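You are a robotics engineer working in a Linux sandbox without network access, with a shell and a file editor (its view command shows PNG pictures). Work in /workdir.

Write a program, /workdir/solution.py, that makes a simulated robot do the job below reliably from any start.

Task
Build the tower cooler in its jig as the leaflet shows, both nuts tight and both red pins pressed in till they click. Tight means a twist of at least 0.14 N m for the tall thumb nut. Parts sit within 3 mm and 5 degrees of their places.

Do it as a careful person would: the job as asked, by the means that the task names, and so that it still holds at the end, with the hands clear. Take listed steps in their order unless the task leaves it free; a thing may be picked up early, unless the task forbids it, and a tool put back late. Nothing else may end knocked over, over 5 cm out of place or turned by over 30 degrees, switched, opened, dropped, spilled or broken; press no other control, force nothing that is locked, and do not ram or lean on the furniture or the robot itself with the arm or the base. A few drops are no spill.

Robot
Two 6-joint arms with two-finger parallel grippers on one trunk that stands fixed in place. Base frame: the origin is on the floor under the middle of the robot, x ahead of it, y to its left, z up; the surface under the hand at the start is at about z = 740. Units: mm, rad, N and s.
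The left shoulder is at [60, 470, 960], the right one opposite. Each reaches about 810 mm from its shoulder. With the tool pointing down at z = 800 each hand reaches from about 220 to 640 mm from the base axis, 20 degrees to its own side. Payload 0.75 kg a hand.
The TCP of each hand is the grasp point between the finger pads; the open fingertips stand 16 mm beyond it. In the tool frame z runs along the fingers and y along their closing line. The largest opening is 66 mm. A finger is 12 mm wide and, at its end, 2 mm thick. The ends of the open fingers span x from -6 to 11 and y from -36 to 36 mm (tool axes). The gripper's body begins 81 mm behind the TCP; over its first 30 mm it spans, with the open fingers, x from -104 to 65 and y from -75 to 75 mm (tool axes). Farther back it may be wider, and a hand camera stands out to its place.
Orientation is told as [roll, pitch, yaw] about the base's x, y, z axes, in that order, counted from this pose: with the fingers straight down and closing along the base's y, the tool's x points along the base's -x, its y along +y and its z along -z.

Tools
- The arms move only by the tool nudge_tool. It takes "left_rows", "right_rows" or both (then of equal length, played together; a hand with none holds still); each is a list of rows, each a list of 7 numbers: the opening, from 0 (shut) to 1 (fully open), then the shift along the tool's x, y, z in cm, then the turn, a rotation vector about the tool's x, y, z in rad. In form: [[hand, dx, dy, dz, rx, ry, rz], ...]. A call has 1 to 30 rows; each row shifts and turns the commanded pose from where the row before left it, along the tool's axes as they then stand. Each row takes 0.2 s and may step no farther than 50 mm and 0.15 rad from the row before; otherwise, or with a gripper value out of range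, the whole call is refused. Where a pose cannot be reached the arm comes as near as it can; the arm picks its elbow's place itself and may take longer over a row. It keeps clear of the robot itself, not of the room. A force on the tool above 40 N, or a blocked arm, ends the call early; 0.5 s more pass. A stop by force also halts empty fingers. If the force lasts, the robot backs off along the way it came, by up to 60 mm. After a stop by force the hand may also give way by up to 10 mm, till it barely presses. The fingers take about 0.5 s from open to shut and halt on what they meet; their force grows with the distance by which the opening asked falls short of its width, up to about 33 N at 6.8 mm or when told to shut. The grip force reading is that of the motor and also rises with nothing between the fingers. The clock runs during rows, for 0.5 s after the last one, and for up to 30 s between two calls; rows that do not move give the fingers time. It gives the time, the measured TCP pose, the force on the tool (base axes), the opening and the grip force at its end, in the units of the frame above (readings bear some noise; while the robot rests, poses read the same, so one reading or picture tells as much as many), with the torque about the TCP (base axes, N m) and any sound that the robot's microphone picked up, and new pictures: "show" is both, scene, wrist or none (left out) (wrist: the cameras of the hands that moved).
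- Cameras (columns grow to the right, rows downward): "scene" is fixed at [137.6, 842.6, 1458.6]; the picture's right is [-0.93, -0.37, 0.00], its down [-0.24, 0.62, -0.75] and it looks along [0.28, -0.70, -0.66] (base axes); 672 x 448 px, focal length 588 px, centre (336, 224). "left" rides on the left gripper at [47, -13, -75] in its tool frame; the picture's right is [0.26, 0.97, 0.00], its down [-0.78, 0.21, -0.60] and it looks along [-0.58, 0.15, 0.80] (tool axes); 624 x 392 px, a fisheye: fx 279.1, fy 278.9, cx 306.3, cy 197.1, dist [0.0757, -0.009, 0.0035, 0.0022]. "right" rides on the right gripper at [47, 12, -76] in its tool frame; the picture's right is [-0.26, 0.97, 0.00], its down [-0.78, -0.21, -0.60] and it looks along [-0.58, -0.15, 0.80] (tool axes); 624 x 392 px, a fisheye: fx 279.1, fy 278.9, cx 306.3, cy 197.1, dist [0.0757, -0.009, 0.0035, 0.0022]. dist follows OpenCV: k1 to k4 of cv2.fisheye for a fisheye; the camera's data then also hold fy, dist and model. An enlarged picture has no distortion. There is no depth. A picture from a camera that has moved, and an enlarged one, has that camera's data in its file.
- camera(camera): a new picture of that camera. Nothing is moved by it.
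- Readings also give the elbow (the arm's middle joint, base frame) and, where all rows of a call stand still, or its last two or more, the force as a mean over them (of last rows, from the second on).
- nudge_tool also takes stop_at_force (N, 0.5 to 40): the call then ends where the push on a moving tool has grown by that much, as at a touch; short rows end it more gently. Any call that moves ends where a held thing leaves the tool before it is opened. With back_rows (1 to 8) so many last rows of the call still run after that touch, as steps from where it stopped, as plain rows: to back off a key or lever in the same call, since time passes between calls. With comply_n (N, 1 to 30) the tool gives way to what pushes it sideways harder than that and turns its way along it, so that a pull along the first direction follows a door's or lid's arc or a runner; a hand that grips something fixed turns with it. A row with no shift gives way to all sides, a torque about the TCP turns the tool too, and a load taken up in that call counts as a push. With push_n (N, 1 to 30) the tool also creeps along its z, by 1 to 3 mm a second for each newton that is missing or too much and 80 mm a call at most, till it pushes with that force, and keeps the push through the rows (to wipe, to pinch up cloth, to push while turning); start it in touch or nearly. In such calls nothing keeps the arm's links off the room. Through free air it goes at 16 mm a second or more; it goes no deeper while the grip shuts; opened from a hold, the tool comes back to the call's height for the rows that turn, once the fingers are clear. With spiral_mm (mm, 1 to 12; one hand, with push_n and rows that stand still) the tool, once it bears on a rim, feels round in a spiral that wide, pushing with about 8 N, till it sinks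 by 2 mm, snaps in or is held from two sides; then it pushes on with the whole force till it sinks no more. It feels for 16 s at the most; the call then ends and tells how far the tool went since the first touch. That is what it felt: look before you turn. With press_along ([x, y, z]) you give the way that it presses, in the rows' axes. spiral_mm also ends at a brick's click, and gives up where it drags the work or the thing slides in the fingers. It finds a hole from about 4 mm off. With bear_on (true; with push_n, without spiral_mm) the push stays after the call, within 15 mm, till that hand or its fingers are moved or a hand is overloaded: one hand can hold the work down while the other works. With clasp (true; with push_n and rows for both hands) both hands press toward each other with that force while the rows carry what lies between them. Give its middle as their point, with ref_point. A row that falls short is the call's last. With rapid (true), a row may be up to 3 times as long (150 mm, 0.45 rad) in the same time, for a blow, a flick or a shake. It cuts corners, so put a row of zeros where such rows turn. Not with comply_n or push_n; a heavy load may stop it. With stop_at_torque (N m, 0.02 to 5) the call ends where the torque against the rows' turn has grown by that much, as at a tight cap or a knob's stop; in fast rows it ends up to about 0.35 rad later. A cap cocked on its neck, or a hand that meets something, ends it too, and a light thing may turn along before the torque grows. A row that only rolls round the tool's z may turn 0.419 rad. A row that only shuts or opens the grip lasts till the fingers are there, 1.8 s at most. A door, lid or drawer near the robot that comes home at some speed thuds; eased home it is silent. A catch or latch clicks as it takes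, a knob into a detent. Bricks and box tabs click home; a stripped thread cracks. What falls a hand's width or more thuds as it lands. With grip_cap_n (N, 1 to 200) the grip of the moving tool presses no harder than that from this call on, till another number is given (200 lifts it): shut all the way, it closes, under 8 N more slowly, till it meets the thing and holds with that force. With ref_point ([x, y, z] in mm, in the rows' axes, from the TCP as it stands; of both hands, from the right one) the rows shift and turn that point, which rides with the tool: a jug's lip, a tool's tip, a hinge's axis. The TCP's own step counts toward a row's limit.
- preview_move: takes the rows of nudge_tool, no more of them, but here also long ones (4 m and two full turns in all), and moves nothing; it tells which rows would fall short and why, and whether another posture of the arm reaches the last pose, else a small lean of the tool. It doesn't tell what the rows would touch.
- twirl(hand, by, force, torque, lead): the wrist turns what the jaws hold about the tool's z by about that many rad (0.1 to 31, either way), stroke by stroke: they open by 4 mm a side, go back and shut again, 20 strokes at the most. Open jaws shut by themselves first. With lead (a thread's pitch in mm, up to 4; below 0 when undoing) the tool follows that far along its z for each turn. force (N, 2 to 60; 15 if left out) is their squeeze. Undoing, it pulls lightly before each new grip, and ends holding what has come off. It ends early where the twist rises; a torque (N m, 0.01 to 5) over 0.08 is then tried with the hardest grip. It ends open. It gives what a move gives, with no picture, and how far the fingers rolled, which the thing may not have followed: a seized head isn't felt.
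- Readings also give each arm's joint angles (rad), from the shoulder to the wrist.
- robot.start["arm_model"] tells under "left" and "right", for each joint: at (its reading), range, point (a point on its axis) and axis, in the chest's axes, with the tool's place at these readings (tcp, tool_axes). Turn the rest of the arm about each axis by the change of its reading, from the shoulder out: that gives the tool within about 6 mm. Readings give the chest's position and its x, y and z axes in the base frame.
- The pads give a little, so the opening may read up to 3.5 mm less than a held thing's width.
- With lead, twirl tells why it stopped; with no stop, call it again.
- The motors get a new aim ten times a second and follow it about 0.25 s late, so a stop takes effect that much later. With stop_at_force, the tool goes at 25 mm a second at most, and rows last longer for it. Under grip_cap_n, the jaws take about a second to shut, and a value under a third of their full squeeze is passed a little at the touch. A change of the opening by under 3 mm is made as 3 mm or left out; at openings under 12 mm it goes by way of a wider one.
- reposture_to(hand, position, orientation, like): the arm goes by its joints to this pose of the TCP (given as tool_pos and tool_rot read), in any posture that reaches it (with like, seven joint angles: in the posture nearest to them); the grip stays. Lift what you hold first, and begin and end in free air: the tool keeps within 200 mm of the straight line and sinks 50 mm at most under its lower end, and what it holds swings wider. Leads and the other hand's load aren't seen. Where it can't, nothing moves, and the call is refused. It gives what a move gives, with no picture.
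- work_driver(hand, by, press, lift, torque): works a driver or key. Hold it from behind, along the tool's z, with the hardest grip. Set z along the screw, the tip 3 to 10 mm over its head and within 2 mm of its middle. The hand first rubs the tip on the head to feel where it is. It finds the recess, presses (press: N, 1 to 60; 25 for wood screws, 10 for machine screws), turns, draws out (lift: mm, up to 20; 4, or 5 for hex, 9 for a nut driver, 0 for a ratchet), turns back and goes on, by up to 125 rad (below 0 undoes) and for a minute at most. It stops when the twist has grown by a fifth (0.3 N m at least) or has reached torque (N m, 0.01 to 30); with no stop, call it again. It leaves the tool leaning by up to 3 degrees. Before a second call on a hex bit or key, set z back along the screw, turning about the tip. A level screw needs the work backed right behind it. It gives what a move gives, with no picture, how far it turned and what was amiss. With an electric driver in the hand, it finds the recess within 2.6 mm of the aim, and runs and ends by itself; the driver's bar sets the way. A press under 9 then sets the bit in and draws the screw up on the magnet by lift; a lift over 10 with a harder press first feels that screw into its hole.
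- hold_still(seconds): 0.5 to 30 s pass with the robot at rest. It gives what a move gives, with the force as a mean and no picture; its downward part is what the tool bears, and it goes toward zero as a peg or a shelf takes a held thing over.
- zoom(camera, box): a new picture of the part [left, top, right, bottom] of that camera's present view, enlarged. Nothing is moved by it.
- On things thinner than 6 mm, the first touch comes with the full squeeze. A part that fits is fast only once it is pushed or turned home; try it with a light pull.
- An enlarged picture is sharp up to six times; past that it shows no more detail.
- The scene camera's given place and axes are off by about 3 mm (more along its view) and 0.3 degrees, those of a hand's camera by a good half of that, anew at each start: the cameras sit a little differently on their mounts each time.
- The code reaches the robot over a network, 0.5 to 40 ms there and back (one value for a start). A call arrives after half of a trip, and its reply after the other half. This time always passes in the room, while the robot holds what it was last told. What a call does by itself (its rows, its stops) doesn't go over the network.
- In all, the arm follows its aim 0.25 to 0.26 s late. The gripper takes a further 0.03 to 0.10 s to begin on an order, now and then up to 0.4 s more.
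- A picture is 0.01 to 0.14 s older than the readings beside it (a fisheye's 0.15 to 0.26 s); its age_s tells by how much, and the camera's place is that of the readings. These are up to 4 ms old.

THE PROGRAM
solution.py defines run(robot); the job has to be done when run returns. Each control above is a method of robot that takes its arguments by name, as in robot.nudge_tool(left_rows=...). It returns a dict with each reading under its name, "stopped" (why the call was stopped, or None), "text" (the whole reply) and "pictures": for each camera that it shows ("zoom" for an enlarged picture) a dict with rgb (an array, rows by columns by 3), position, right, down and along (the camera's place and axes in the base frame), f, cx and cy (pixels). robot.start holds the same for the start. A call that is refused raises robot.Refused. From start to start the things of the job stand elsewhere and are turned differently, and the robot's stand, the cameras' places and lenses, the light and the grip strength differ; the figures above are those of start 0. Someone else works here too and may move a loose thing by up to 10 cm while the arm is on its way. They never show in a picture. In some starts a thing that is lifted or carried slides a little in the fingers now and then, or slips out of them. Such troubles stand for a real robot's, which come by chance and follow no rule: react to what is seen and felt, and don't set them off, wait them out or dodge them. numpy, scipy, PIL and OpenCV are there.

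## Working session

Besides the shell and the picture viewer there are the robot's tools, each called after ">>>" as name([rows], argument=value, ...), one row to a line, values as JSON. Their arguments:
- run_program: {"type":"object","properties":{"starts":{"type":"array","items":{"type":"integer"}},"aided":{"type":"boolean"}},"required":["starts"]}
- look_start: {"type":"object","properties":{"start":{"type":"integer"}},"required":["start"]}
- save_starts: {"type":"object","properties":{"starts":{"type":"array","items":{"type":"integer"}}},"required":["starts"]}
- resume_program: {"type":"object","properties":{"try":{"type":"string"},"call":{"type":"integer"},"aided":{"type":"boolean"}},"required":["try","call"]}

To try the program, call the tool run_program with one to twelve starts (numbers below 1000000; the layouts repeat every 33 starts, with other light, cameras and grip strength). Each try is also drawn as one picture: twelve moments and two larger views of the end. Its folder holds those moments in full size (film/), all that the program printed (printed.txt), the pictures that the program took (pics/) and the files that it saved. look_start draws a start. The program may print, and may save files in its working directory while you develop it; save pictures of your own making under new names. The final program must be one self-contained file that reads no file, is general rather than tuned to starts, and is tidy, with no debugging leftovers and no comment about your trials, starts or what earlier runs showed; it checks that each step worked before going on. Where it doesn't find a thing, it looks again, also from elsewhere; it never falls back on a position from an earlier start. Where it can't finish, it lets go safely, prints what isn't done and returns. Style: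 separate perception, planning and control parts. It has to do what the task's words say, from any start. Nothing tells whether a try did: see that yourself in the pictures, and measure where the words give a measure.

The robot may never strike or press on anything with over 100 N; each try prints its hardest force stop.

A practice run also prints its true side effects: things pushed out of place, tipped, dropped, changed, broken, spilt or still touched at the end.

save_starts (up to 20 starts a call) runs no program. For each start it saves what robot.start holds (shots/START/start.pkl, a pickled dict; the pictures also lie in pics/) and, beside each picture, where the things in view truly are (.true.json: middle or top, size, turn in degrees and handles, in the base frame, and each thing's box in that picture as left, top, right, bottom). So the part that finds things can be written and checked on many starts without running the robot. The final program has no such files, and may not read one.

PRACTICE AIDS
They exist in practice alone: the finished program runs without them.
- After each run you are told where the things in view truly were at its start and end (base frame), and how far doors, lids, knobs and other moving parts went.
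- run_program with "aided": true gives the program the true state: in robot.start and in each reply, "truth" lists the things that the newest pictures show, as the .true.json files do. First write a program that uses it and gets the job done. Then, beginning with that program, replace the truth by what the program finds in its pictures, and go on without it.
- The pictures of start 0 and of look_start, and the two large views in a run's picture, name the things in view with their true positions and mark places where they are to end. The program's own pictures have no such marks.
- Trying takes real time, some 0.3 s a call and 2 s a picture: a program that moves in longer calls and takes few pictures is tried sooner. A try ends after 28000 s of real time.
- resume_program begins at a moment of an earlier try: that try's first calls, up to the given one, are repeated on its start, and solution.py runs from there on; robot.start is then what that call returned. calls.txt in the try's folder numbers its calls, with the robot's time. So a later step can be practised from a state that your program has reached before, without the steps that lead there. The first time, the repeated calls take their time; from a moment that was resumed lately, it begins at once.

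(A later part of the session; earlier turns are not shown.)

```bash
cd /workdir; cat src/i_handle.py src/k_job.py
```

```text
# =====================================================================================
# Control: taking, moving and seating parts
# =====================================================================================

class Misplaced(Mishap):
    """A thing is not where it was thought to be."""

    def __init__(self, thing, news="is not where it was"):
        super().__init__(f"the {thing.kind} {news}")
        self.thing = thing


class Handler:
    """Does single moves with the parts, each measured from close by."""

    def __init__(self, scout, planner, tower):
        self.scout, self.planner, self.tower, self.world, self.jig = scout, planner, tower, scout.world, tower.jig

    def see_closely(self, arm, thing):
        """Measure a thing anew from where the hand is."""
        radius = max(thing.shape.radius + 22, 60 * (thing.parent is self.jig))
        world, view = self.world, arm.look(thing.middle(), radius)
        if thing.parent is self.jig:
            self.tower.see(view, thing)
        elif thing.parent:
            world.observe(view, thing.parent)
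        before = thing.where()  # dev
        kind, fit = thing.kind, world.match(view, thing) if thing.parent else match_lying(world, view, thing)
        if thing.parent is None and kind.round and Finder(world, view).reconsider(thing, fit):
            raise Mishap(f"the {kind} lies otherwise than it seemed")
        if fit.score >= 0.35:
            world.accept(view, thing, fit)
        debug("pick fit", thing.kind, round(fit.score, 2), fit.samples, show(gap(before, thing.where())))
        debug_view(world, view, "pick")
        if fit.score < 0.35 and thing not in self.tower.parts.values():
            raise Misplaced(thing)
        if kind in PLATES:
            sort_plates(world, [Finder(world, view)])
            if thing.kind is not kind:
                raise Mishap(f"what looked like the {kind} is the {thing.kind}")

    def rise_clear(self, arm, least=20):
        """Go straight up till the hand and its load are free of all things."""
        room, chain, T = Room(self.world, floor=TABLE - 20), arm.chain, arm.chain.pose(arm.planned())
        rise = next((height for height in range(least, 130, 5) if room.clearance(
            chain, chain.joints(shift(z=height) @ T), arm.hand.width, 8, arm.hand.load) > 7), least + 40)
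        arm.line(shift(z=rise) @ T, 60)

    def pick(self, arm, thing, grip):
        world, hand, chain = self.world, arm.hand, arm.chain
        room, T = Room(world, [thing]), thing.where() @ grip.T
        before = chain.joints(T @ shift(z=-Planner.BACK_OFF))
        roomy = (g for g in (8, 6.5) if room.clearance(chain, chain.joints(T), grip.width + 2 * g) > 3)
        gap_mm = next(roomy, Planner.PICK_GAP)
        opening = min(grip.width + 2 * gap_mm, FULL_OPENING)
        wide_view = grip.width < 20 and thing.parent is None and room.clearance(chain, before, FULL_OPENING) > 7
        arm.opening = FULL_OPENING if wide_view else opening
        arm.travel(Room(world), before)
        self.see_closely(arm, thing)
        T, arm.opening = thing.where() @ grip.T, opening
        hand.shunned.append(T)
        arm.line(T @ shift(z=-28))
        free = min(arm.ease(T @ shift(z=-20)), 4)
        for back in (12, 5, 0, 0, 0, 0):
            if arm.ease(T @ shift(z=-back)) > free + 4.5 or not back and norm((hand.where() - T)[:2, 3]) < 1.5:
                break
        if gap(T, hand.where())[2] < -7:
            arm.line(T @ shift(z=-Planner.BACK_OFF))
            if thing.parent:
                raise Mishap(f"the hand met something on its way to the {thing.kind}")
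            raise Misplaced(thing)
        hand.shunned.pop()
        slid = gap(T, hand.where()) * (1, 0, 1, 0, 1, 0)
        arm.set_opening(0)
        debug("gripped", hand.width, arm.reply[arm.name + "_grasp_force"], show(gap(T, hand.where())))
        if not -min(5, grip.width / 3) < hand.width - grip.width < 3:
            arm.set_opening(max(opening, hand.width + 8))
            arm.line(T @ shift(z=-Planner.BACK_OFF))
            raise Misplaced(thing)
        thing.T = inv(grip.T @ step(slid))
        world.put(thing, thing.T, play_in_grip(thing, (1.5, 0.8, 1.5), (1.5, 3, 2)), hand)
        self.rise_clear(arm)

    def hold_for(self, holds):
        """The best of the part's poses for the grip that it is held in, or None."""
        index = holds.cheapest()
        return index and holds.parts[index[0], index[2]]

    def release(self, arm):
        arm.set_opening(arm.hand.width + 2 * Planner.RELEASE_GAP + 2)

    def lay_down(self, arm, thing, *choices):
        """Put the held part on the table or into the rack, at the best pose of the first list that has one in reach."""
        world, hand, room = self.world, arm.hand, Room(self.world)
        see_load(world, arm.look(thing.middle(), thing.shape.radius + 20), thing)
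        holds = (self.planner.laying(room, hand, thing.kind, poses, present_grip(hand)) for poses in choices if poses)
        W = next((W for W in map(self.hold_for, holds) if W is not None), None)
        if W is None:
            raise Mishap(f"the {thing.kind} cannot be put down as it is held")
        rack = world.all(RACK)[0]
        slot = inv(rack.T) @ W
        racked = thing.kind is PIPE and norm(slot[:2, 3]) < max(RACK_PLACES) + 1
        arm.travel(room, arm.chain.joints(shift(z=45 if racked else 25) @ W @ inv(thing.T)))
        if racked:
            world.observe(arm.look(rack.middle(), 90), rack)
            W = rack.T @ slot
        T = W @ inv(thing.T)
        free = [arm.ease(shift(z=height) @ T) for height in ((40, 35, 28, 21, 14) if racked else (15,))][0]
        for height in (7, 1, -3, -6):
            if arm.ease(shift(z=height) @ T, height > 0) > free + 2:
                break
        W = shift(*(thing.where() - W)[:2, 3]) @ W
        self.release(arm)
        world.put(thing, *((slot, 4 * PIPE_IN_SLOT, rack) if racked else (W, on_table(W, 2, 3))))
        arm.line(shift(z=30) @ hand.where(), 80, rest=1)

    def put_aside(self, arm):
        """Lay the load down near by: in one of its rests if the grip allows, else as it is held."""
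        planner, room, thing = self.planner, Room(self.world), arm.hand.load
        rests = planner.resting_poses(room, thing, thing.middle())
        self.lay_down(arm, thing, rests, planner.leaving_poses(room, thing))

    def touch(self, hand, thing, T):
        """Bring the nearly shut fingertips down on the thing; T is the tool's pose as the thing is thought to lie."""
        arm, on_thing = self.scout.call(hand), inv(thing.where()) @ T
        arm.opening = 30.0
        arm.travel(Room(self.world), arm.chain.joints(shift(z=30) @ T))
        self.see_closely(arm, thing)
        T, arm.opening = pose(T[:3, :3], (thing.where() @ on_thing)[:3, 3]), POKING_OPENING
        free = np.median([arm.ease(shift(z=height) @ T, height < 14) for height in (20, 14, 9, 5)])
        for height in (2, -1, -4, -7):
            if arm.ease(shift(z=height) @ T, height > 0) > free + 2.5:
                break
        return arm, T

    def drag(self, thing, hand, T, pull):
        """Draw a thing that no grip reaches nearer, with the fingertips on its top."""
        debug("DRAG", thing.kind, thing.middle(), hand.name, pull, np.degrees(lean_of(T)))
        arm, T = self.touch(hand, thing, T)
        T[2, 3] = hand.where()[2, 3]
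        arm.wipe(T, pull, 14)
        debug("wiped", (hand.where() - T)[:3, 3], arm.force())
        self.world.put(thing, shift(*(hand.where() - T)[:2, 3]) @ thing.T, on_table(thing.T, 5, 10))
        arm.reposture(hand.reading)
        arm.line(shift(z=35) @ hand.where(), 60)
        self.scout.find_again(thing)

    def poke(self, seat, pushes):
        """Push the seat's part down with the fingertips, harder each time, till it clicks."""
        thing, room = self.tower.parts[seat], Room(self.world, [self.tower.parts[seat]])
        spot = thing.top_spots()[:1]
        pokes = [(*best_poke(room, hand, spot, (30 * UP, -4 * UP), 36), hand) for hand in self.world.hands]
        _, T, hand = min(pokes, key=lambda poke: poke[0] + 0.3 * self.scout.arm_of(poke[2]).parked)
        if T is None:
            raise Mishap(f"the {thing.kind} cannot be pushed down")
        debug("poke", hand.name, np.degrees(lean_of(T)))
        arm, T = self.touch(hand, thing, T)
        for push in pushes:
            if not arm.clicks:
                T[2, 3] = hand.where()[2, 3]
                arm.press([T] * 3, [-push * UP] * 3)
                debug("pushed", push, hand.where()[:3, 3] - thing.top_spots()[0], arm.force(), arm.clicks)
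        arm.line(shift(z=35) @ T, 60)
        arm.set_opening(30)

    def line_up(self, arm, thing, seat):
        """Bring the held part over its seat and measure both; gives the twin of the seat's pose that it faces."""
        world, hand, chain = self.world, arm.hand, arm.chain
        W = self.hold_for(self.planner.seating(Room(world), hand, seat, self.jig.T @ seat.T, present_grip(hand)))
        if W is None:
            if not thing.kind.round:
                hand.shunned += [self.jig.T @ seat.T @ twin @ inv(thing.T) for twin in thing.kind.twins]
            raise Mishap(f"the {thing.kind} cannot be seated as it is held")
        target = inv(self.jig.T) @ W
        T = self.jig.T @ shift(seat.aside, 0, seat.entry + 28) @ target @ inv(thing.T)
        if thing.kind in PLATES:
            beside = shift(*(-40 * unit(T[:3, 0] * (1, 1, 0)))) @ T
            T = beside if np.isfinite(chain.strain(beside)) else T
        arm.travel(Room(world), chain.joints(T))
        self.measure(arm, thing, seat)
        return target

    def measure(self, arm, thing, seat):
        """Measure the held part and the tower in one picture; gives how far the seat's mouth is off its place."""
        seat_middle = carry(self.jig.T @ seat.T, (0, 0, seat.entry / 2))
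        view = arm.look((thing.middle() + seat_middle) / 2, max(thing.shape.radius + 15, 60))
        see_load(self.world, view, thing)
        self.tower.see(view)
        bias = self.tower.bias(view, seat)
        debug_view(self.world, view, "over")
        return bias

    def insert(self, arm, thing, seat, target, wider):
        """Lower the held part into its seat till it meets something or may be let go; gives whether it is in."""
        def tool(height, x=0.0, y=0.0, yaw=0.0):
            return self.jig.T @ shift(x, y, height) @ target @ pose(rot_z(yaw)) @ inv(thing.T)

        def offset():
            debug("  at", (inv(self.jig.T) @ thing.where() - target)[:3, 3], np.degrees(gap(self.jig.T @ target, thing.where())[3:]), arm.force(), arm.hand.width)
            return (inv(self.jig.T) @ thing.where() - target)[:3, 3]

        def rub(height, size, push):
            turn = np.linspace(0, 4 * np.pi, 13)
            ways = np.c_[np.cos(turn), np.sin(turn), rad(0.5) * np.sin(1.5 * turn)]
            ways *= size * np.abs(np.sin(turn / 4))[:, None] ** 0.5
            arm.press([tool(height, *way) for way in ways], [np.r_[0.2 * way[:2], -push] for way in ways])
            debug("rubbed", size)

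        chain, room = arm.chain, Room(self.world)
        lowest = next((h for h in np.arange(0, seat.short, 2.0)
                       if room.clearance(chain, chain.joints(tool(h)), arm.hand.width + 8, 3) > 1.5), seat.short)
        arm.line(tool(seat.entry + 23), 80)
        free = [arm.ease(tool(seat.entry + 17)), arm.ease(tool(seat.entry + 12))]
        target = shift(*self.measure(arm, thing, seat)) @ target
        free.append(arm.ease(tool(seat.entry + 8)))
        for aim in seat.entry + np.array([5, 4, 3.2, 2.4, 1.6]):
            free.append(arm.ease(tool(aim)))
            now = offset()
            if norm(now[:2]) < 0.9 or now[2] < seat.entry + 1.2:
                break
        now, free, rubs, push = now[2], np.median(free), 0, 0.0
        while aim > -9 and now > lowest + (2.2 if push > 2.5 else 1 if lowest else -5):
            aim -= min(4.5 if now > seat.entry - 6 or now < 16 else 8, max(now - lowest, 3))
            push = arm.ease(tool(aim), push < 1.5) - free
            now = before = offset()[2]
            if push > 3 and now > lowest + 2.2 or now - aim > 12:
                if rubs < 2:
                    rubs += 1
                    rub(now, 1 + rubs + wider, 2 + rubs)
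                    now, push = offset()[2], arm.force()[2] - free
                    aim = now - max(push, 1.5)
                if now > before - 1 and rubs == 2:
                    break
        if not -3.5 < now - lowest < min(3.5, 0.55 * seat.entry):
            return False
        if thing.kind.round:
            self.measure(arm, thing, seat)
        return norm(offset()[:2]) < 4.5

    def seat_part(self, arm, thing, seat):
        target = self.line_up(arm, thing, seat)
        for wider in (0, 0.5, 1):
            if self.insert(arm, thing, seat, target, wider):
                self.release(arm)
                self.tower.enter(seat, thing, target)
                arm.line(shift(z=35) @ arm.hand.where(), 80, rest=1)
                return
            arm.line(self.jig.T @ shift(z=seat.entry + 30) @ target @ inv(thing.T), 60)
        arm.hand.shunned.append(self.jig.T @ target @ inv(thing.T))
        raise Mishap(f"the {thing.kind} would not go into its seat")

    def views_of(self, thing, aslant):
        """Yield views of a thing in the jig: from where the hand is (unless aslant), then from elsewhere."""
        def dislike(way):
            return slant(way, aslant or rad(30)) + 12 * self.world.hidden(thing, middle + 200 * way)

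        arm, other = sorted(self.scout.arms, key=lambda arm: arm.parked)
        middle, radius, earlier = thing.middle(), max(thing.shape.radius + 20, 70), [arm.hand.where()]
        seen = carry(inv(arm.hand.where() @ arm.hand.mount.T), middle)
        if not aslant and norm(seen) < min(260, 1.6 * seen[2]):
            yield arm.look(middle, radius)
        for hand in (arm.hand, arm.hand, other.hand, other.hand):
            view = self.scout.visit(hand, middle, 200, radius + 20, earlier, dislike)
            earlier.append(hand.where())
            if view:
                yield view

    def inspect(self, seat, height=0.0, aslant=0.0):
        """Whether the seat's part is this high over its home; to count as elsewhere, it has to show there twice."""
        tower, thing, sightings = self.tower, self.tower.parts[seat], []
        for view in self.views_of(thing, aslant):
            if tower.locate(view, seat, height):
                if tower.sits(seat, height) or any(norm(gap(T, thing.T)[:3]) < 3 for T in sightings):
                    return tower.sits(seat, height)
                sightings.append(thing.T)
        if not sightings:
            raise Misplaced(tower.parts.pop(seat))
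        thing.T = sightings[-1]
        return False


# =====================================================================================
# The job, step by step
# =====================================================================================

class Job:
    """Takes the leaflet's steps one after the other."""

    def __init__(self, robot):
        self.robot, self.world, self.to_do, self.done = robot, World(robot.start), leaflet_steps(), []
        self.arms = [Arm(robot, self.world, hand) for hand in self.world.hands]
        self.scout = Scout(self.world, self.arms)
        self.planner = Planner(self.world, self.scout.table)
        self.tower = self.handler = self.seat = self.trouble = None

    def mishaps(self):
        """What is worth another try; that includes a picture which leaves a fit without an answer."""
        return Mishap, self.robot.Refused, ArithmeticError, ValueError, cv2.error

    def persist(self, action, *args, tries=10):
        """Do the action; after a mishap, find out how things stand and do it again."""
        self.trouble = None
        for _ in range(tries):
            try:
                if self.trouble:
                    self.recover()
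                return action(*args)
            except self.mishaps() as trouble:
                print(f"{trouble}; trying again")
                debug("TROUBLE", repr(trouble), "" if isinstance(trouble, Mishap) else traceback.format_exc())
                self.trouble = trouble
        raise Stuck(str(self.trouble))

    def recover(self):
        """Free the hands, and find what has gone astray."""
        astray = [self.trouble.thing] if isinstance(self.trouble, Misplaced) else []
        for arm in self.arms:
            astray += self.free(arm)
        for thing in astray:
            self.scout.find_again(thing)

    def free(self, arm):
        """Lift the hand clear and put its load down; gives a list of what it has lost."""
        if arm.parked or self.handler is None:
            return []
        arm.reposture(arm.hand.reading)
        lost = self.account_for(arm.hand.load) if arm.hand.load and not arm.holds() else []
        self.handler.rise_clear(arm, max(20, int(TABLE + 110 - arm.hand.where()[2, 3])))
        if arm.hand.load:
            self.handler.put_aside(arm)
        return lost

    def account_for(self, thing):
        """A part that has slipped is looked for in its seat if it was over it; else it is astray."""
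        seat, T = self.seat or self.to_do[0], inv(self.tower.jig.T) @ thing.where()
        target = min(seat.T @ seat.kind.twins, key=lambda twin: norm(gap(twin, T)[3:]))
        if thing.kind is seat.kind and norm((T - target)[:2, 3]) < 4:
            self.tower.enter(seat, thing, target)
            return []
        self.world.forget(thing)
        return [thing]

    def loose(self, kind):
        """The parts of the kind that are still to be built in; one that is stuck in the jig comes first."""
        things = [thing for thing in self.world.all(kind) if thing not in self.tower.parts.values()]
        return [thing for thing in things if thing.parent is self.tower.jig] or things

    def relay(self, thing, move):
        debug("MOVE", thing.kind, thing.middle(), move.hand.name, "relay", round(move.cost, 1), move.target[:3, 3], "lean", np.degrees(lean_of(thing.where() @ move.grip.T)).round(), np.degrees(lean_of(move.grip.T)).round())
        arm = self.scout.call(move.hand)
        self.handler.pick(arm, thing, move.grip)
        self.handler.lay_down(arm, thing, [move.target])

    def clear_around(self, thing):
        """Carry off one of the loose parts next to the thing; gives whether there was a way to."""
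        seats = {seat.kind: seat for seat in self.to_do}
        for other in neighbours(self.world, thing, 40):
            move = other.kind in seats and self.planner.moves(other, seats[other.kind])[1]()
            if move and norm(move.target[:2, 3] - thing.middle()[:2]) > 170:
                self.relay(other, move)
                return True
        return False

    def bring_nearer(self, thing, move):
        """Carry the thing by the move or, without one, drag it or make room for that; gives whether there was a way."""
        if move:
            self.relay(thing, move)
            return True
        plan = self.planner.drag(thing)
        if plan is None and self.clear_around(thing):
            return True
        plan = plan or self.planner.drag(thing, True)
        if plan:
            self.handler.drag(thing, *plan)
        return plan is not None

    def make_way(self):
        """Move the parts that the growing tower would shut in to where they can be reached."""
        planner, jig, left = self.planner, self.tower.jig, []
        for index, seat in enumerate(self.to_do):
            tower = [carry(jig.T @ other.home, other.kind.shape.cloud) for other in self.to_do[:index]]
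            for _ in range(10 * (self.to_do[index - 1].kind is not seat.kind)):
                near = [thing for thing in self.loose(seat.kind)
                        if thing not in left and norm(thing.middle() - jig.middle()) < 260]
                thing = next((thing for thing in near if planner.shut_in(thing, tower)), None)
                if thing is None:
                    break
                debug("RESCUE", thing.kind, thing.middle())
                if not self.bring_nearer(thing, planner.moves(thing, seat, tower)[1]()):
                    left.append(thing)

    def fetch(self, seat):
        """Get a part for the seat into a grip in which it can be seated."""
        for _ in range(12):
            if not self.scout.seek(seat.kind, sum(other.kind is seat.kind for other in self.tower.parts) + 1):
                raise Stuck(f"no {seat.kind} was found")
            things = self.loose(seat.kind)
            thing, move, direct = self.planner.choose(things, seat)
            if move and direct:
                debug("MOVE", thing.kind, thing.middle(), move.hand.name, "direct", round(move.cost, 1), "lean", np.degrees(lean_of(thing.where() @ move.grip.T)).round(), np.degrees(lean_of(move.grip.T)).round())
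                arm = self.scout.call(move.hand)
                self.handler.pick(arm, thing, move.grip)
                return arm, thing
            if not any(self.bring_nearer(other, move) for other in ([thing] if move else things)):
                break
        raise Misplaced(things[0], "seems to be out of reach")

    def fit_part(self, seat):
        """Seat the part unless it is there, check it, and fasten it if it is a nut or a pin."""
        handler, tower, self.seat = self.handler, self.tower, seat
        if seat not in tower.parts:
            handler.seat_part(*self.fetch(seat), seat)
        sits = handler.inspect(seat, seat.travel)
        if not sits and not seat.travel and tower.in_line(seat):
            handler.poke(seat, (4, 7))
            sits = handler.inspect(seat)
        if not sits and not (seat.travel and tower.in_line(seat)):
            tower.parts.pop(seat)
            raise Mishap(f"the {seat.kind} does not sit in its place")
        if seat.travel:
            (screw_down if seat.kind is NUT else press_home)(handler, seat)
        tower.settle(seat)

    def take_step(self, seat):
        """Fit a part, after checking the loose ones that it will shut in, and after a mishap the last one too."""
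        if seat not in self.tower.parts:
            for other in self.done:
                if not other.travel and (seat.covers(other) or self.trouble and other is self.done[-1]):
                    self.fit_part(other)
        self.fit_part(seat)

    def prepare(self):
        """Calibrate the hands, find all things, and move those that the tower would shut in."""
        self.persist(self.scout.survey, tries=4)
        self.tower = Tower(self.world)
        self.handler = Handler(self.scout, self.planner, self.tower)
        self.persist(self.make_way)

    def advance(self):
        """Take the next step."""
        for arm in self.arms:
            arm.clicks = 0
        self.persist(self.take_step, self.to_do[0])
        self.done.append(self.to_do.pop(0))

    def withdraw(self):
        """Put down what is still held, and take both hands away."""
        for arm, again in itertools.product(self.arms, range(3)):
            try:
                if again or self.to_do:
                    self.free(arm)
                self.scout.park(arm)
            except self.mishaps() as trouble:
                print(trouble)


def run(robot):
    job = Job(robot)
    try:
        job.prepare()
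        while job.to_do:
            job.advance()
    except Exception as trouble:
        print(f"Giving up: {trouble}")
    job.withdraw()
    print("Not done: " + ", ".join(seat.kind.name for seat in job.to_do) if job.to_do else "The cooler is built.")
```

```bash
cd /workdir; grep -v "  at \|blob\|plate " runs/034_start140/log.txt | awk -F'[][ ]' '$2>=372 && $2<=412' | cut -c1-260; grep -n "STOPPED" -B6 -A6 runs/034_start73/log.txt | grep -v "  at \|blob" | cut -c1-260 | head -60
```

```text
[374 560] jig fit 0.61 500 [ 514.75 -154.17  740.04]
[374 560] seated fit 0.64 150 [-0.5  0.4 -0.  -1.7  0.2 -0.9]
[374 560] nut height -0.029692631691929705
[375 560] CHECKPOINT 6 call 375 cpu 77 wall 771
[375 560] MOVE thumb nut [482.06 -37.26 750.98] right relay 7.2 [300.   -8.7 751. ] lean 18.0 100.0
[377 566] second opinion 0.53 (0.53, np.float64(0.0), 0)
[377 566] pick fit thumb nut 0.53 410 [ 0.   3.5  1.4 -0.1  0.   0. ]
[379 568]   eased [0.15 0.48 0.21] 1.1
[380 569]   eased [ 0.96 -1.14  0.5 ] 1.3
[381 570]   eased [-0.12 -0.44 -0.86] 1.5
[382 570]   eased [0.01 0.63 0.9 ] 1.7
[383 571] gripped 20.7 19.6 [-2.4 -0.  -0.3  0.1 -0.3  0. ]
[385 572] load fit 0.63 336 [ 1.4  0.5 -0.2 -0.1 -0.6 -0.1]
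[387 578]   eased [-0.84 -0.26 -0.07] 0.9
[388 579]   eased [-1.15 -1.26 -0.8 ] 0.8
[389 580]   eased [-1.16 -1.84 -0.81] 4.7
[391 583] MOVE thumb nut [298.8  -26.92 751.  ] right direct 5.6 lean 45.0 45.0
[393 586] second opinion 0.56 (0.56, np.float64(0.0), 0)
[393 586] pick fit thumb nut 0.56 393 [ 0.2  0.6  0.3  0.2 -0.   0. ]
[395 588]   eased [-0.79 -0.79  0.91] 1.5
[396 589]   eased [-0.14 -0.24  0.16] 2.4
[397 590]   eased [-0.07 -0.39  0.6 ] 2.3
[398 591]   eased [0.25 0.96 0.43] 1.8
[399 592] gripped 20.7 20.5 [ 0.8  0.5  0.7 -0.  -0.2 -0.4]
[401 594] EXTRA nudge_tool {'heard': 'thud', 'stopped in row 1 (right hand)': 'the held thing left the tool; the commanded pose is now the measured one'}
[401 594] STOPPED nudge_tool stopped in row 1 (right hand): the held thing left the tool; the commanded pose is now the measured one
[402 595] TROUBLE Mishap('the thumb nut slipped out of the right hand') 
[410 608] examined [259.57 -43.05 752.2 ] [(thumb nut, np.float64(0.19), array([251.55, -38.15, 756.91]), array([ 0.47, -0.79,  0.39]))]
317-[269 380]   centre [ 0.47 -0.16  0.13] [0.04 0.   0.08 0.01 0.01 0.  ] [-0.03  1.46  0.41 -0.01 -0.   -0.8 ]
318-[270 384] wrung 0.92 120 0.045 20.5 33.1 [-2.3  2.7 -0.6] False
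319-[271 386]   centre [0.19 0.28 0.73] [ 0.05  0.    0.13  0.02 -0.06  0.  ] [ 0.01  1.57  0.06 -0.13  0.33 -0.48]
320-[272 389] wrung 0.6 120 0.081 20.5 32.4 [-2.1  3.2  0. ] False
321-[273 391]   centre [-0.8   0.93  0.49] [0.04 0.   0.17 0.02 0.01 0.  ] [ 0.05  1.54  0.11 -0.12 -0.01 -0.26]
322-[274 395] EXTRA nudge_tool {'stopped in row 12 (left hand)': 'the force on the tool passed its limit at 51 N (the readings are from after the stop); the commanded pose is now the measured one'}
323:[274 395] STOPPED nudge_tool stopped in row 12 (left hand): the force on the tool passed its limit at 51 N (the readings are from after the stop); the commanded pose is now the measured one
324-[275 396] TROUBLE Mishap('the left arm was stopped: stopped in row 12 (left hand): the force on the tool passed its limit at 51 N (the readings are from after the stop); the commanded pose is now the measured one') 
325-[278 398] jig fit 0.54 186 [406.24   0.33 739.98]
326-[278 398] seated fit 0.97 17 [-0.9 -0.3  5.7  0.1 -0.4 -0.1]
327-[278 398] stroke 25.5 580 2 24.0
328-[278 398] screw left 160.0 0.0818211617053714
329-[280 401] jig fit 0.53 285 [406.07   0.5  739.97]
--
336-[286 406]   eased [-0.21 -0.51  0.6 ] 2.1
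337-[287 406]   centre [-1.13 -0.31 -1.4 ] [-0.02  0.   -0.11 -0.01  0.05  0.  ] [ 0.04  1.65  0.57  0.05 -0.01  0.45]
338-[288 408]   centre [-0.33 -0.35 -1.27] [-0.03  0.   -0.22 -0.01  0.16  0.  ] [ 0.08  1.64  0.63 -0.03 -0.15 -0.59]
339-[289 409]   centre [-0.27 -0.18 -0.56] [-0.03  0.   -0.26 -0.01  0.19  0.  ] [ 0.07  1.64  0.55 -0.02 -0.02  0.76]
340-[290 410]   centre [-0.    0.27 -0.34] [-0.02  0.   -0.29 -0.01  0.26  0.  ] [ 0.05  1.67  0.49 -0.   -0.06 -0.74]
341-[291 412] EXTRA nudge_tool {'stopped in row 5 (left hand)': 'the torque grew by the amount asked; the commanded pose is now the measured one'}
342:[291 412] STOPPED nudge_tool stopped in row 5 (left hand): the torque grew by the amount asked; the commanded pose is now the measured one
343-[292 412] wrung 0.28 120 -0.002 19.2 33.2 [-1.9  3.4  0.2] True
344-[293 414]   centre [-0.04  0.01 -0.84] [-0.02  0.   -0.36 -0.01  0.36  0.  ] [ 0.1   1.7   0.57 -0.1  -0.16  0.85]
345-[294 415] wrung 0.28 4 0.091 20.3 32.9 [-3.1  4.1  0.2] False
346-[295 416] wrung 0.27 4 0.238 20.3 33.6 [-0.7  0.8  0. ] False
347-[296 417] wrung 0.26 4 0.271 20.3 33.0 [-4.5  5.1  0.8] False
348-[297 418]   centre [ 0.08 -1.46 -0.31] [ 0.01  0.   -0.38  0.    0.27  0.  ] [-0.    1.7   0.53 -0.07  0.22  0.02]
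--
454-[394 592]   centre [-0.13 -0.12 -1.59] [ 0.08  0.    1.24 -0.01 -0.81  0.  ] [-0.04  1.24  0.37 -0.06 -0.15 -1.09]
455-[395 594] wrung 1.3 80 0.096 20.9 33.0 [-4.5  4.1  0.7] False
456-[396 596]   centre [-0.18 -0.16 -0.45] [ 0.07  0.    1.2  -0.01 -0.78  0.  ] [-0.09  1.21  0.32  0.08 -0.01 -0.46]
457-[397 599] wrung 1.09 80 0.044 20.7 33.2 [ 3.1 -3.5  2. ] False
458-[398 600]   centre [-0.45 -1.91 -2.08] [ 0.1   0.    1.03  0.   -0.72  0.  ] [-0.13  1.33  0.44  0.01  0.1  -0.75]
459-[399 602] EXTRA nudge_tool {'stopped in row 3 (left hand)': 'the torque grew by the amount asked; the commanded pose is now the measured one'}
460:[399 602] STOPPED nudge_tool stopped in row 3 (left hand): the torque grew by the amount asked; the commanded pose is now the measured one
461-[400 603] wrung 0.88 80 0.027 21.1 32.8 [ 0.5  0.4 -2.9] True
462-[401 604]   centre [0.63 0.5  2.11] [ 0.09  0.    1.2  -0.   -0.89  0.  ] [-0.05  1.14  0.16 -0.11  0.26  0.64]
463-[402 606] wrung 0.88 4 -0.008 20.7 33.2 [ 1.6 -0.2  6.2] False
464-[403 606] wrung 0.87 4 0.012 20.7 33.2 [-2.3  3.5  3.2] False
465-[404 607] wrung 0.86 4 -0.001 20.7 32.7 [-2.5  3.7  1.5] False
466-[405 608]   centre [0.17 0.98 1.06] [ 0.08  0.    1.29 -0.01 -0.92  0.  ] [ 0.01  1.18  0.11 -0.18  0.17 -0.34]
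467-[406 611] wrung 0.85 80 0.101 21.1 32.9 [-0.9  1.6  0.2] False
468-[407 613]   centre [-0.03 -0.17 -0.36] [ 0.08  0.    1.26 -0.01 -0.89  0.  ] [-0.05  1.22  0.23 -0.09  0.12 -0.66]
469-[408 616] EXTRA nudge_tool {'stopped in row 9 (left hand)': 'the torque grew by the amount asked; the commanded pose is now the measured one'}
470:[408 616] STOPPED nudge_tool stopped in row 9 (left hand): the torque grew by the amount asked; the commanded pose is now the measured one
471-[409 616] wrung 0.64 80 0.006 20.3 32.9 [ 1.5  0.3 -4.1] True
472-[410 618]   centre [-0.35  0.35 -0.38] [ 0.07  0.    1.23 -0.01 -0.87  0.  ] [-0.04  1.1   0.51  0.05 -0.13 -0.8 ]
473-[411 619] wrung 0.64 4 0.059 21.3 32.5 [0.2 0.6 3.6] False
474-[412 620] wrung 0.63 4 -0.095 20.9 33.5 [-2.4  4.7  0.1] False
475-[413 621] wrung 0.62 4 0.083 20.5 33.1 [ 1.  -2.8  2.5] False
476-[414 622]   centre [-0.34  1.44  2.66] [ 0.04  0.    1.45 -0.03 -1.08  0.  ] [-0.02  1.05  0.02  0.16  0.38 -0.36]
477-[415 624] EXTRA nudge_tool {'stopped in row 5 (left hand)': 'the torque grew by the amount asked; the commanded pose is now the measured one'}
478:[415 624] STOPPED nudge_tool stopped in row 5 (left hand): the torque grew by the amount asked; the commanded pose is now the measured one
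479-[416 625] wrung 0.61 80 0.056 20.7 32.7 [-0.6  2.  -4.6] True
480-[417 626]   centre [-0.3   0.54  1.11] [ 0.02  0.    1.54 -0.04 -1.22  0.  ] [ 0.06  0.85  0.53 -0.06  0.02  0.37]
481-[418 628] wrung 0.61 4 0.143 21.3 33.1 [-3.3  2.3  3. ] False
482-[419 628] wrung 0.6 4 0.078 21.1 33.1 [ 3.2 -4.3  5. ] False
483-[420 629] wrung 0.59 4 0.039 20.7 33.2 [ 3.4 -4.9  8.5] False
484-[421 630]   centre [0.89 0.65 1.02] [ 0.    0.    1.62 -0.04 -1.24  0.  ] [ 0.05  0.95  0.26 -0.02  0.03  0.04]
```

```bash
cd /workdir; cat src/g_arm.py; sed -n 1,140p src/f_plan.py
```

```text
# =====================================================================================
# Control: moving one arm and taking its pictures
# =====================================================================================

class Arm:
    """Drives one hand by rows.

    A soft joint trails its command by an amount that hangs on the way it last moved, its
    `heading`. That amount is added to every command; `trim` learns what the model lacks."""

    STIFFNESS = np.array([100.0, 550, 450, 25, 70, 25])
    LEARNING = np.array([0.55, 0.35, 0.45, 0.5, 0.45, 0.5])

    def __init__(self, robot, world, hand):
        self.robot, self.world, self.hand, self.chain, self.name = robot, world, hand, hand.chain, hand.name
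        self.opening, self.reply = FULL_OPENING, robot.start
        self.goal = self.turning_point = self.command = hand.reading
        self.heading, self.trim = np.ones(6), np.zeros((2, 6))
        self.parked, self.gripped, self.clicks = False, None, 0

    def take(self, reply):
        self.reply = reply
        self.clicks += any(sound in str(reply.get("heard")) for sound in ("snap", "click"))
        for hand in self.world.hands:
            hand.read(reply)
        self.world.moved(self.hand, self.hand.reading)
        return reply

    def holds(self):
        """Whether the shut fingers still stand as far apart as when they gripped."""
        return self.opening == 0 and self.gripped is not None and self.hand.width > max(self.gripped - 2.5, 1.5)

    def band(self, reading):
        """How far the command has to lead each joint to move it back, and to move it ahead."""
        _, T, axes, points = self.chain.links(reading)
        weight = 1.6 + (points[2] - points[1] + T[:3, 3] - points[3]) @ np.cross(axes[1], UP) / 208
        return self.trim + rad([[-0.12, -weight, -0.6, -0.1, -0.2, -0.15],
                                [0.12, -0.12 * weight, -0.1, 0.1, 0.12, 0.15]])

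    def trailing(self, reading):
        back, ahead = self.band(reading)
        return np.where(self.heading > 0, ahead, back)

    def command_for(self, reading):
        """The command that brings the joints on from the last goal to these readings."""
        travel = (reading - self.turning_point) * self.heading
        self.heading = np.where(travel < -rad(0.06), -self.heading, self.heading)
        self.turning_point = np.where((travel > 0) | (travel < -rad(0.06)), reading, self.turning_point)
        self.trim *= np.exp(-np.abs(reading - self.goal) * (3, 0.7, 1.5, 3, 3, 3))
        self.goal = reading
        return reading + self.trailing(reading)

    def reposture(self, reading):
        """Go by the joints to these readings; that also makes the commanded pose known again."""
        command = self.command_for(reading)
        T = self.chain.pose(command)
        turn = Rotation.from_matrix(T[:3, :3] @ POINTING_DOWN).as_euler("xyz")
        self.take(self.robot.reposture_to(hand=self.name, position=T[:3, 3].tolist(), orientation=turn.tolist(),
                                          like=np.insert(command, 2, 0).tolist()))
        self.command = command

    def rows_to(self, commands):
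        """Rows through the commands, split where a step would be too long."""
        rows, aim = [], self.chain.pose(self.command)
        for self.command in commands:
            start, end = aim, self.chain.pose(self.command)
            change = gap(start, end)
            longest = 0.148 if np.abs(change[:5]).max() > 1e-9 else 0.4
            parts = int(max(norm(change[:3]) / 49, norm(change[3:]) / longest)) + 1
            for part in range(1, parts + 1):
                row, aim = gap(aim, start @ step(change * part / parts)), start @ step(change * part / parts)
                rows.append([self.opening / FULL_OPENING, *(row[:3] / 10).tolist(), *row[3:].tolist()])
        return rows

    def play(self, rows, **options):
        """Play the rows. A stop that the options do not ask for, a pose out of reach or a lost load is a mishap."""
        load = self.hand.load if self.holds() else None
        for first in range(0, len(rows), 30):
            reply = self.take(self.robot.nudge_tool(**{self.name + "_rows": rows[first:first + 30]}, **options))
            debug_arm(self)
            stop = reply["stopped"] or ("out of reach" if "out of reach" in reply["text"] else "")
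            if stop:
                self.trim[:] = 0
                self.reposture(self.hand.reading)
            if load and (not self.holds() or "left the tool" in stop):
                self.gripped = None
                raise Mishap(f"the {load.kind} slipped out of the {self.name} hand")
            if stop and not ("stop_at_torque" in options and ("torque" in stop or "left the tool" in stop)):
                raise Mishap(f"the {self.name} arm was stopped: {stop}")
        return reply

    def send(self, commands):
        return self.play(self.rows_to(commands))

    def follow(self, path, speed=200.0, rest=0):
        """Move along true joint angles at this speed (mm/s), more slowly near both ends."""
        self.parked = False
        path = np.array([self.goal] + [q - self.hand.error() for q in path])
        tools = [self.chain.pose(q) for q in path]
        steps = [gap(A, B) for A, B in zip(tools, tools[1:])]
        run = np.r_[0, np.cumsum([max(norm(s[:3]), 300 * norm(s[3:])) + 1e-6 for s in steps])]
        pace = np.minimum(0.2 * speed, 14 + 0.6 * np.minimum(run, run[-1] - run))
        time = np.r_[0, np.cumsum(np.diff(run) * 2 / (pace[1:] + pace[:-1]))]
        marks = np.linspace(0, time[-1], int(time[-1] + 0.8) + 1 + (time[-1] < 0.2))[1:]
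        commands = [self.command_for(np.array([np.interp(mark, time, joint) for joint in path.T])) for mark in marks]
        return self.send(commands + commands[-1:] * rest)

    def planned(self):
        """The true joint angles that the arm was last sent to."""
        return self.goal + self.hand.error()

    def line(self, T, speed=100.0, rest=0):
        return self.follow(straight(self.chain, self.chain.pose(self.planned()), T), speed, rest)

    def travel(self, room, q, rest=1):
        opening = self.hand.width if self.hand.load else max(self.opening, self.hand.width)
        return self.follow(route(room, self.hand, self.planned(), q, opening), 200.0, rest)

    def force(self):
        return np.array(self.reply[self.name + "_force"])

    def ease(self, T, learn=True):
        """One short step to T, making up for part of what the last one fell short by; gives the upward force."""
        if learn:
            self.trim[(self.heading > 0).astype(int), np.arange(6)] += self.LEARNING * (self.goal - self.hand.reading)
        self.send([self.command_for(self.chain.joints(T) - self.hand.error())])
        debug("  eased", self.hand.where()[:3, 3] - T[:3, 3], self.force()[2])
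        return self.force()[2]

    def give(self, T, force):
        """How far the joints give way when the tool at T pushes with this force (base axes)."""
        return self.chain.slopes(self.chain.joints(T))[:3].T @ (force @ T[:3, :3]) / 1000 / self.STIFFNESS

    def press(self, poses, forces):
        """Go through poses that the tool is about at, and push with these forces."""
        commands = []
        for T, force in zip(poses, forces):
            self.goal = self.turning_point = self.chain.joints(T) - self.hand.error()
            commands.append(self.goal + self.trailing(self.goal) + self.give(T, force))
        return self.send(commands)

    def wipe(self, start, pull, push):
        """Keep pushing down with this force while the tool is shifted against friction."""
        tools = [shift(*(pull * part)) @ start for part in np.linspace(0, 1, int(norm(pull) / 7) + 3)]
        force = push * (0.1 * unit(pull) - UP)
        self.goal = self.turning_point = self.chain.joints(start) - self.hand.error()
        self.send([self.command_for(self.chain.joints(T) - self.hand.error()) + self.give(T, force) for T in tools])

    def set_opening(self, opening, rows=1):
        self.opening, self.gripped = float(np.clip(opening, 0, FULL_OPENING)), None
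        self.send([self.command] * rows)
        self.gripped = self.hand.width

    def poise(self, T):
        """Tell each joint the middle of its friction at T, where rolling and gripping do not make it creep."""
        self.goal = self.turning_point = self.chain.joints(T) - self.hand.error()
        self.trim[:] = 0
        self.poised, self.drift = self.goal + self.band(self.goal).mean(0), np.zeros(6)

    def centre(self, T):
        """While poised, let the joints with little friction make up for part of the miss; gives that miss."""
        now, light = self.hand.where(), [0, 2, 3, 4]
        miss = carry(inv(now), carry(T, (0, 0, FINGER_TIP))) - (0, 0, FINGER_TIP)
        slopes = (adjoint(shift(z=-FINGER_TIP)) @ self.chain.slopes(self.hand.joints()))[:3, light]
        self.drift[light] = np.clip(self.drift[light] + 0.4 * np.linalg.pinv(slopes) @ miss, -rad(2), rad(2))
        debug("  centre", miss, np.degrees(self.drift), np.degrees(self.hand.reading - self.command))
        return norm(miss)

    def roll(self, opening, angle, **options):
        """While poised, set the opening and then roll to this angle; gives the reply."""
        aim = self.poised + self.drift + (0, 0, 0, 0, 0, self.chain.side * angle)
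        start = np.r_[aim[:5], self.command[5]]
        rows = self.rows_to([start]) if (start != self.command).any() else []
        if opening != self.opening:
            self.opening = opening
            rows += self.rows_to([start])
        self.goal = self.turning_point = np.r_[self.goal[:5], aim[5]]
        parts = int(abs(aim[5] - start[5]) / 0.22) + 1 if options else 1
        return self.play(rows + self.rows_to(np.linspace(start, aim, parts + 1)[1:]), **options)

    def twist(self):
        """The torque against a clockwise roll."""
        return -float(np.array(self.reply[self.name + "_torque"]) @ read_pose(self.reply, self.name)[:3, 2])

    def look(self, point, radius):
        """An enlarged picture of what lies within the radius of the point."""
        hand, lens = self.hand, self.hand.lens
        seen = carry(inv(hand.where() @ hand.mount.T), point)
        depth = max(seen[2], 0.4 * norm(seen))
        half = float(np.clip(radius * norm(seen) / depth ** 2, 0.17, 0.9))
        rays = np.clip(seen[:2] / depth, half - 2, 2 - half) + half * np.array([[-1, 0], [1, 0], [0, -0.3], [0, 0.3]])
        K = np.array([[lens["f"], 0, lens["cx"]], [0, lens["fy"], lens["cy"]], [0, 0, 1.0]])
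        uv = cv2.fisheye.distortPoints(rays[None], K, np.array(lens["dist"], float))[0]
        height, width = lens["rgb"].shape[:2]
        top = float(np.clip(uv[2, 1], 0, height - 12))
        box = [max(uv[0, 0], 0.0), top, min(uv[1, 0], width), np.clip(uv[3, 1], top + 12, height)]
        picture = self.robot.zoom(camera=self.name, box=[float(v) for v in box])["pictures"]["zoom"]
        view = View(picture, None)
        view.hand, view.reading = hand, self.chain.joints(camera_pose(picture) @ inv(hand.given_mount))
        view.screens = [(shape, inv(hand.mount.T) @ T, 2.0) for shape, T in fingers_at(hand.width)]
        hand.reading = view.reading
        self.world.aim_view(view)
        return view


# =====================================================================================
# Planning: room, viewpoints, routes and grips
# =====================================================================================

class Mishap(Exception):
    """A step went otherwise than planned; it may work when tried again."""


TRUNK = (Shape().box((0, 181), 600, (TABLE, 845))
         .box((0, 140), (380, 560), (845, 960)).box((0, 140), (-560, -380), (845, 960)).done(50))
HAND_CLOUD = palm_shape().add(*fingers_at(FULL_OPENING)[0]).add(*fingers_at(FULL_OPENING)[1]).done(16).cloud


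def lean_of(T):
    return np.arccos(np.clip(-T[..., 2, 2], -1, 1))


class Room:
    """The space that the things leave free as they stand now, above the given floor."""

    def __init__(self, world, apart=(), floor=TABLE, spare=2.0, more=()):
        self.clouds = [carry(thing.where(), thing.shape.cloud) for thing in world.things
                       if thing not in apart and not isinstance(thing.parent, Hand)] + list(more)
        self.lows = np.reshape([cloud.min(0) for cloud in self.clouds], (-1, 3))
        self.highs = np.reshape([cloud.max(0) for cloud in self.clouds], (-1, 3))
        self.floor, self.spare = floor, spare

    def distance(self, shape, W, limit, floor_spare=0.0):
        corners = carry(W, shape.corners)
        low, high = corners.min(0), corners.max(0)
        least = min(limit, low[2] - self.floor + floor_spare)
        for index in np.flatnonzero((self.lows < high + limit).all(1) & (self.highs > low - limit).all(1)):
            cloud = self.clouds[index]
            cloud = cloud[((cloud > low - limit) & (cloud < high + limit)).all(1)]
            if len(cloud) and least > -3:
                least = min(least, shape.distance(carry(inv(W), cloud), max(least, 0.1)))
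        return least

    def highest(self, spot, reach):
        """The height of the highest thing near the spot."""
        return max((height_near(cloud, spot, reach) for cloud in self.clouds), default=TABLE)

    def clearance(self, chain, q, opening, limit=8.0, load=None):
        """The room round the arm; the farther a link is from the fingers, the more it needs."""
        forearm, T, _, _ = chain.links(q)
        bodies = [(shape, T @ U, 0.0, 3.0) for shape, U in fingers_at(opening)]
        bodies += [(PALM, T, self.spare, 0.0), (FOREARM, forearm, 10.0, 0.0)]
        limit = TRUNK.distance(carry(chain.pose(q - chain.offset.value), HAND_CLOUD), limit + 2) - 2
        if load is not None:
            bodies.append((load.shape, T @ load.T, 0.0, 0.0))
            limit = TRUNK.distance(carry(T @ load.T, load.shape.corners), limit)
        for shape, W, spare, floor_spare in bodies:
            limit = min(limit, self.distance(shape, W, limit + spare, floor_spare) - spare)
            if limit < -2:
                break
        return limit


def neighbours(world, thing, within):
    """The loose parts that come so near the thing."""
    cloud = carry(thing.where(), thing.shape.cloud)
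    return [other for other in world.things if other is not thing and other.parent is None and other.kind in PARTS
            and other.shape.distance(carry(inv(other.T), cloud), within) < within]


def is_covered(world, thing):
    """Whether a loose part lies on the thing."""
    room = Room(world, set(world.things) - set(neighbours(world, thing, 4)), floor=0)
    return any(room.distance(thing.shape, shift(z=rise) @ thing.where(), 1) < -1.5 for rise in (5, 10, 16))


def steepness(way):
    """The cost of looking at something from this way, when a view from straight above is best."""
    return (np.arccos(min(way[2], 1)) / 0.4) ** 2


def slant(way, best=rad(25)):
    """The same, when a view from aside is best."""
    return ((np.arccos(min(way[2], 1)) - best) / 0.25) ** 2


def viewpoint(room, hand, point, distance, unlike=(), dislike=steepness):
    """Joint angles at which the camera sees the point from a way that is liked, and unlike from these tool poses."""
    chain, eye, squint = hand.chain, hand.mount.T[:3, 3], rad(14)
    back = np.arctan2(*(chain.shoulder - point)[1::-1])
    ways = [(0.0, 0.0)] + list(itertools.product(rad([14, 27, 40, 52]), back + rad([0, 45, -45, 100, -100, 180])))
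    turns = np.array([rot_z(side) @ rot_y(tilt) @ rot_z(roll) @ POINTING_DOWN @ rot_y(squint)
                      for tilt, side in ways for roll in rad(24) * np.arange(15)])
    poses = np.array([pose(R, point - R @ (eye + distance * rot_y(-squint)[:, 2])) for R in turns])
    angles, rays = chain.joints(poses), turns @ rot_y(-squint)[:, 2]
    cost = chain.strain(poses) + np.repeat([dislike(-ray) for ray in rays[::15]], 15)
    cost += 0.4 * np.abs(angles - hand.joints()).max(1)
    for T in unlike:
        cost += 3 * np.exp(np.einsum("ijk,jk->i", turns, T[:3, :3]) - 3)
        cost += 2 * np.exp(-(np.linalg.norm(rays - T[:3, :3] @ rot_y(-squint)[:, 2], axis=1) / 0.25) ** 2)
    for index in np.argsort(cost)[:60]:
        if np.isfinite(cost[index]) and room.clearance(chain, angles[index], FULL_OPENING, 25) > 20:
            return angles[index]
    return None


def between(chain, a, b, pitch=12.0):
    """Joint angles from a to b, b included, in small steps of the tool."""
    travel = norm(chain.pose(a)[:3, 3] - chain.pose(b)[:3, 3]) + 150 * np.abs(b - a).max()
    return list(np.linspace(a, b, int(travel / pitch) + 2)[1:])


def straight(chain, A, B, pitch=5.0):
    """Joint angles along the tool's straight line from A to B, B included."""
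    change = gap(A, B)
    count = int((norm(change[:3]) + 150 * norm(change[3:])) / pitch) + 1
    return list(chain.joints(np.array([A @ step(change * t) for t in np.arange(1, count + 1) / count]), 602))


def route(room, hand, start, end, opening):
    """The lowest way between two postures that keeps clear of everything."""
    chain = hand.chain
    A, B = chain.pose(start), chain.pose(end)
    if norm(A[:3, 3] - B[:3, 3]) < 1 and np.abs(start - end).max() < 0.01:
        return [end]
    roomy = 14.0
    ends = [room.clearance(chain, q, opening, roomy, hand.load) for q in (start, end)]

    def free(path, widening):
        tools = np.array([chain.pose(q)[:3, 3] for q in [start] + path])
        turns = np.abs(np.diff([start] + path, axis=0)).max(1)
        run = np.cumsum(np.linalg.norm(np.diff(tools, axis=0), axis=1) + 60 * turns)
        need = np.minimum(roomy, np.minimum(ends[0] + widening * run, ends[1] + widening * (run[-1] - run)) - 1.5)
        need = np.maximum(need, min(*ends, 3.5) - 1.5)
        order = np.argsort(np.arange(len(path)) * 0.618 % 1)
        return all(room.clearance(chain, path[i], opening, max(need[i], 0) + 0.5, hand.load) >= need[i] for i in order)

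    def rise(T, level, backwards):
        way = -T[:3, 2] if backwards else UP
        return shift(*(way * max(level - T[2, 3], 0) / max(way[2], 0.5))) @ T

    lowest = min(A[2, 3], B[2, 3])
    levels = lowest + np.array([0, 25, 55, 90, 130, 175, 230, 300])
```

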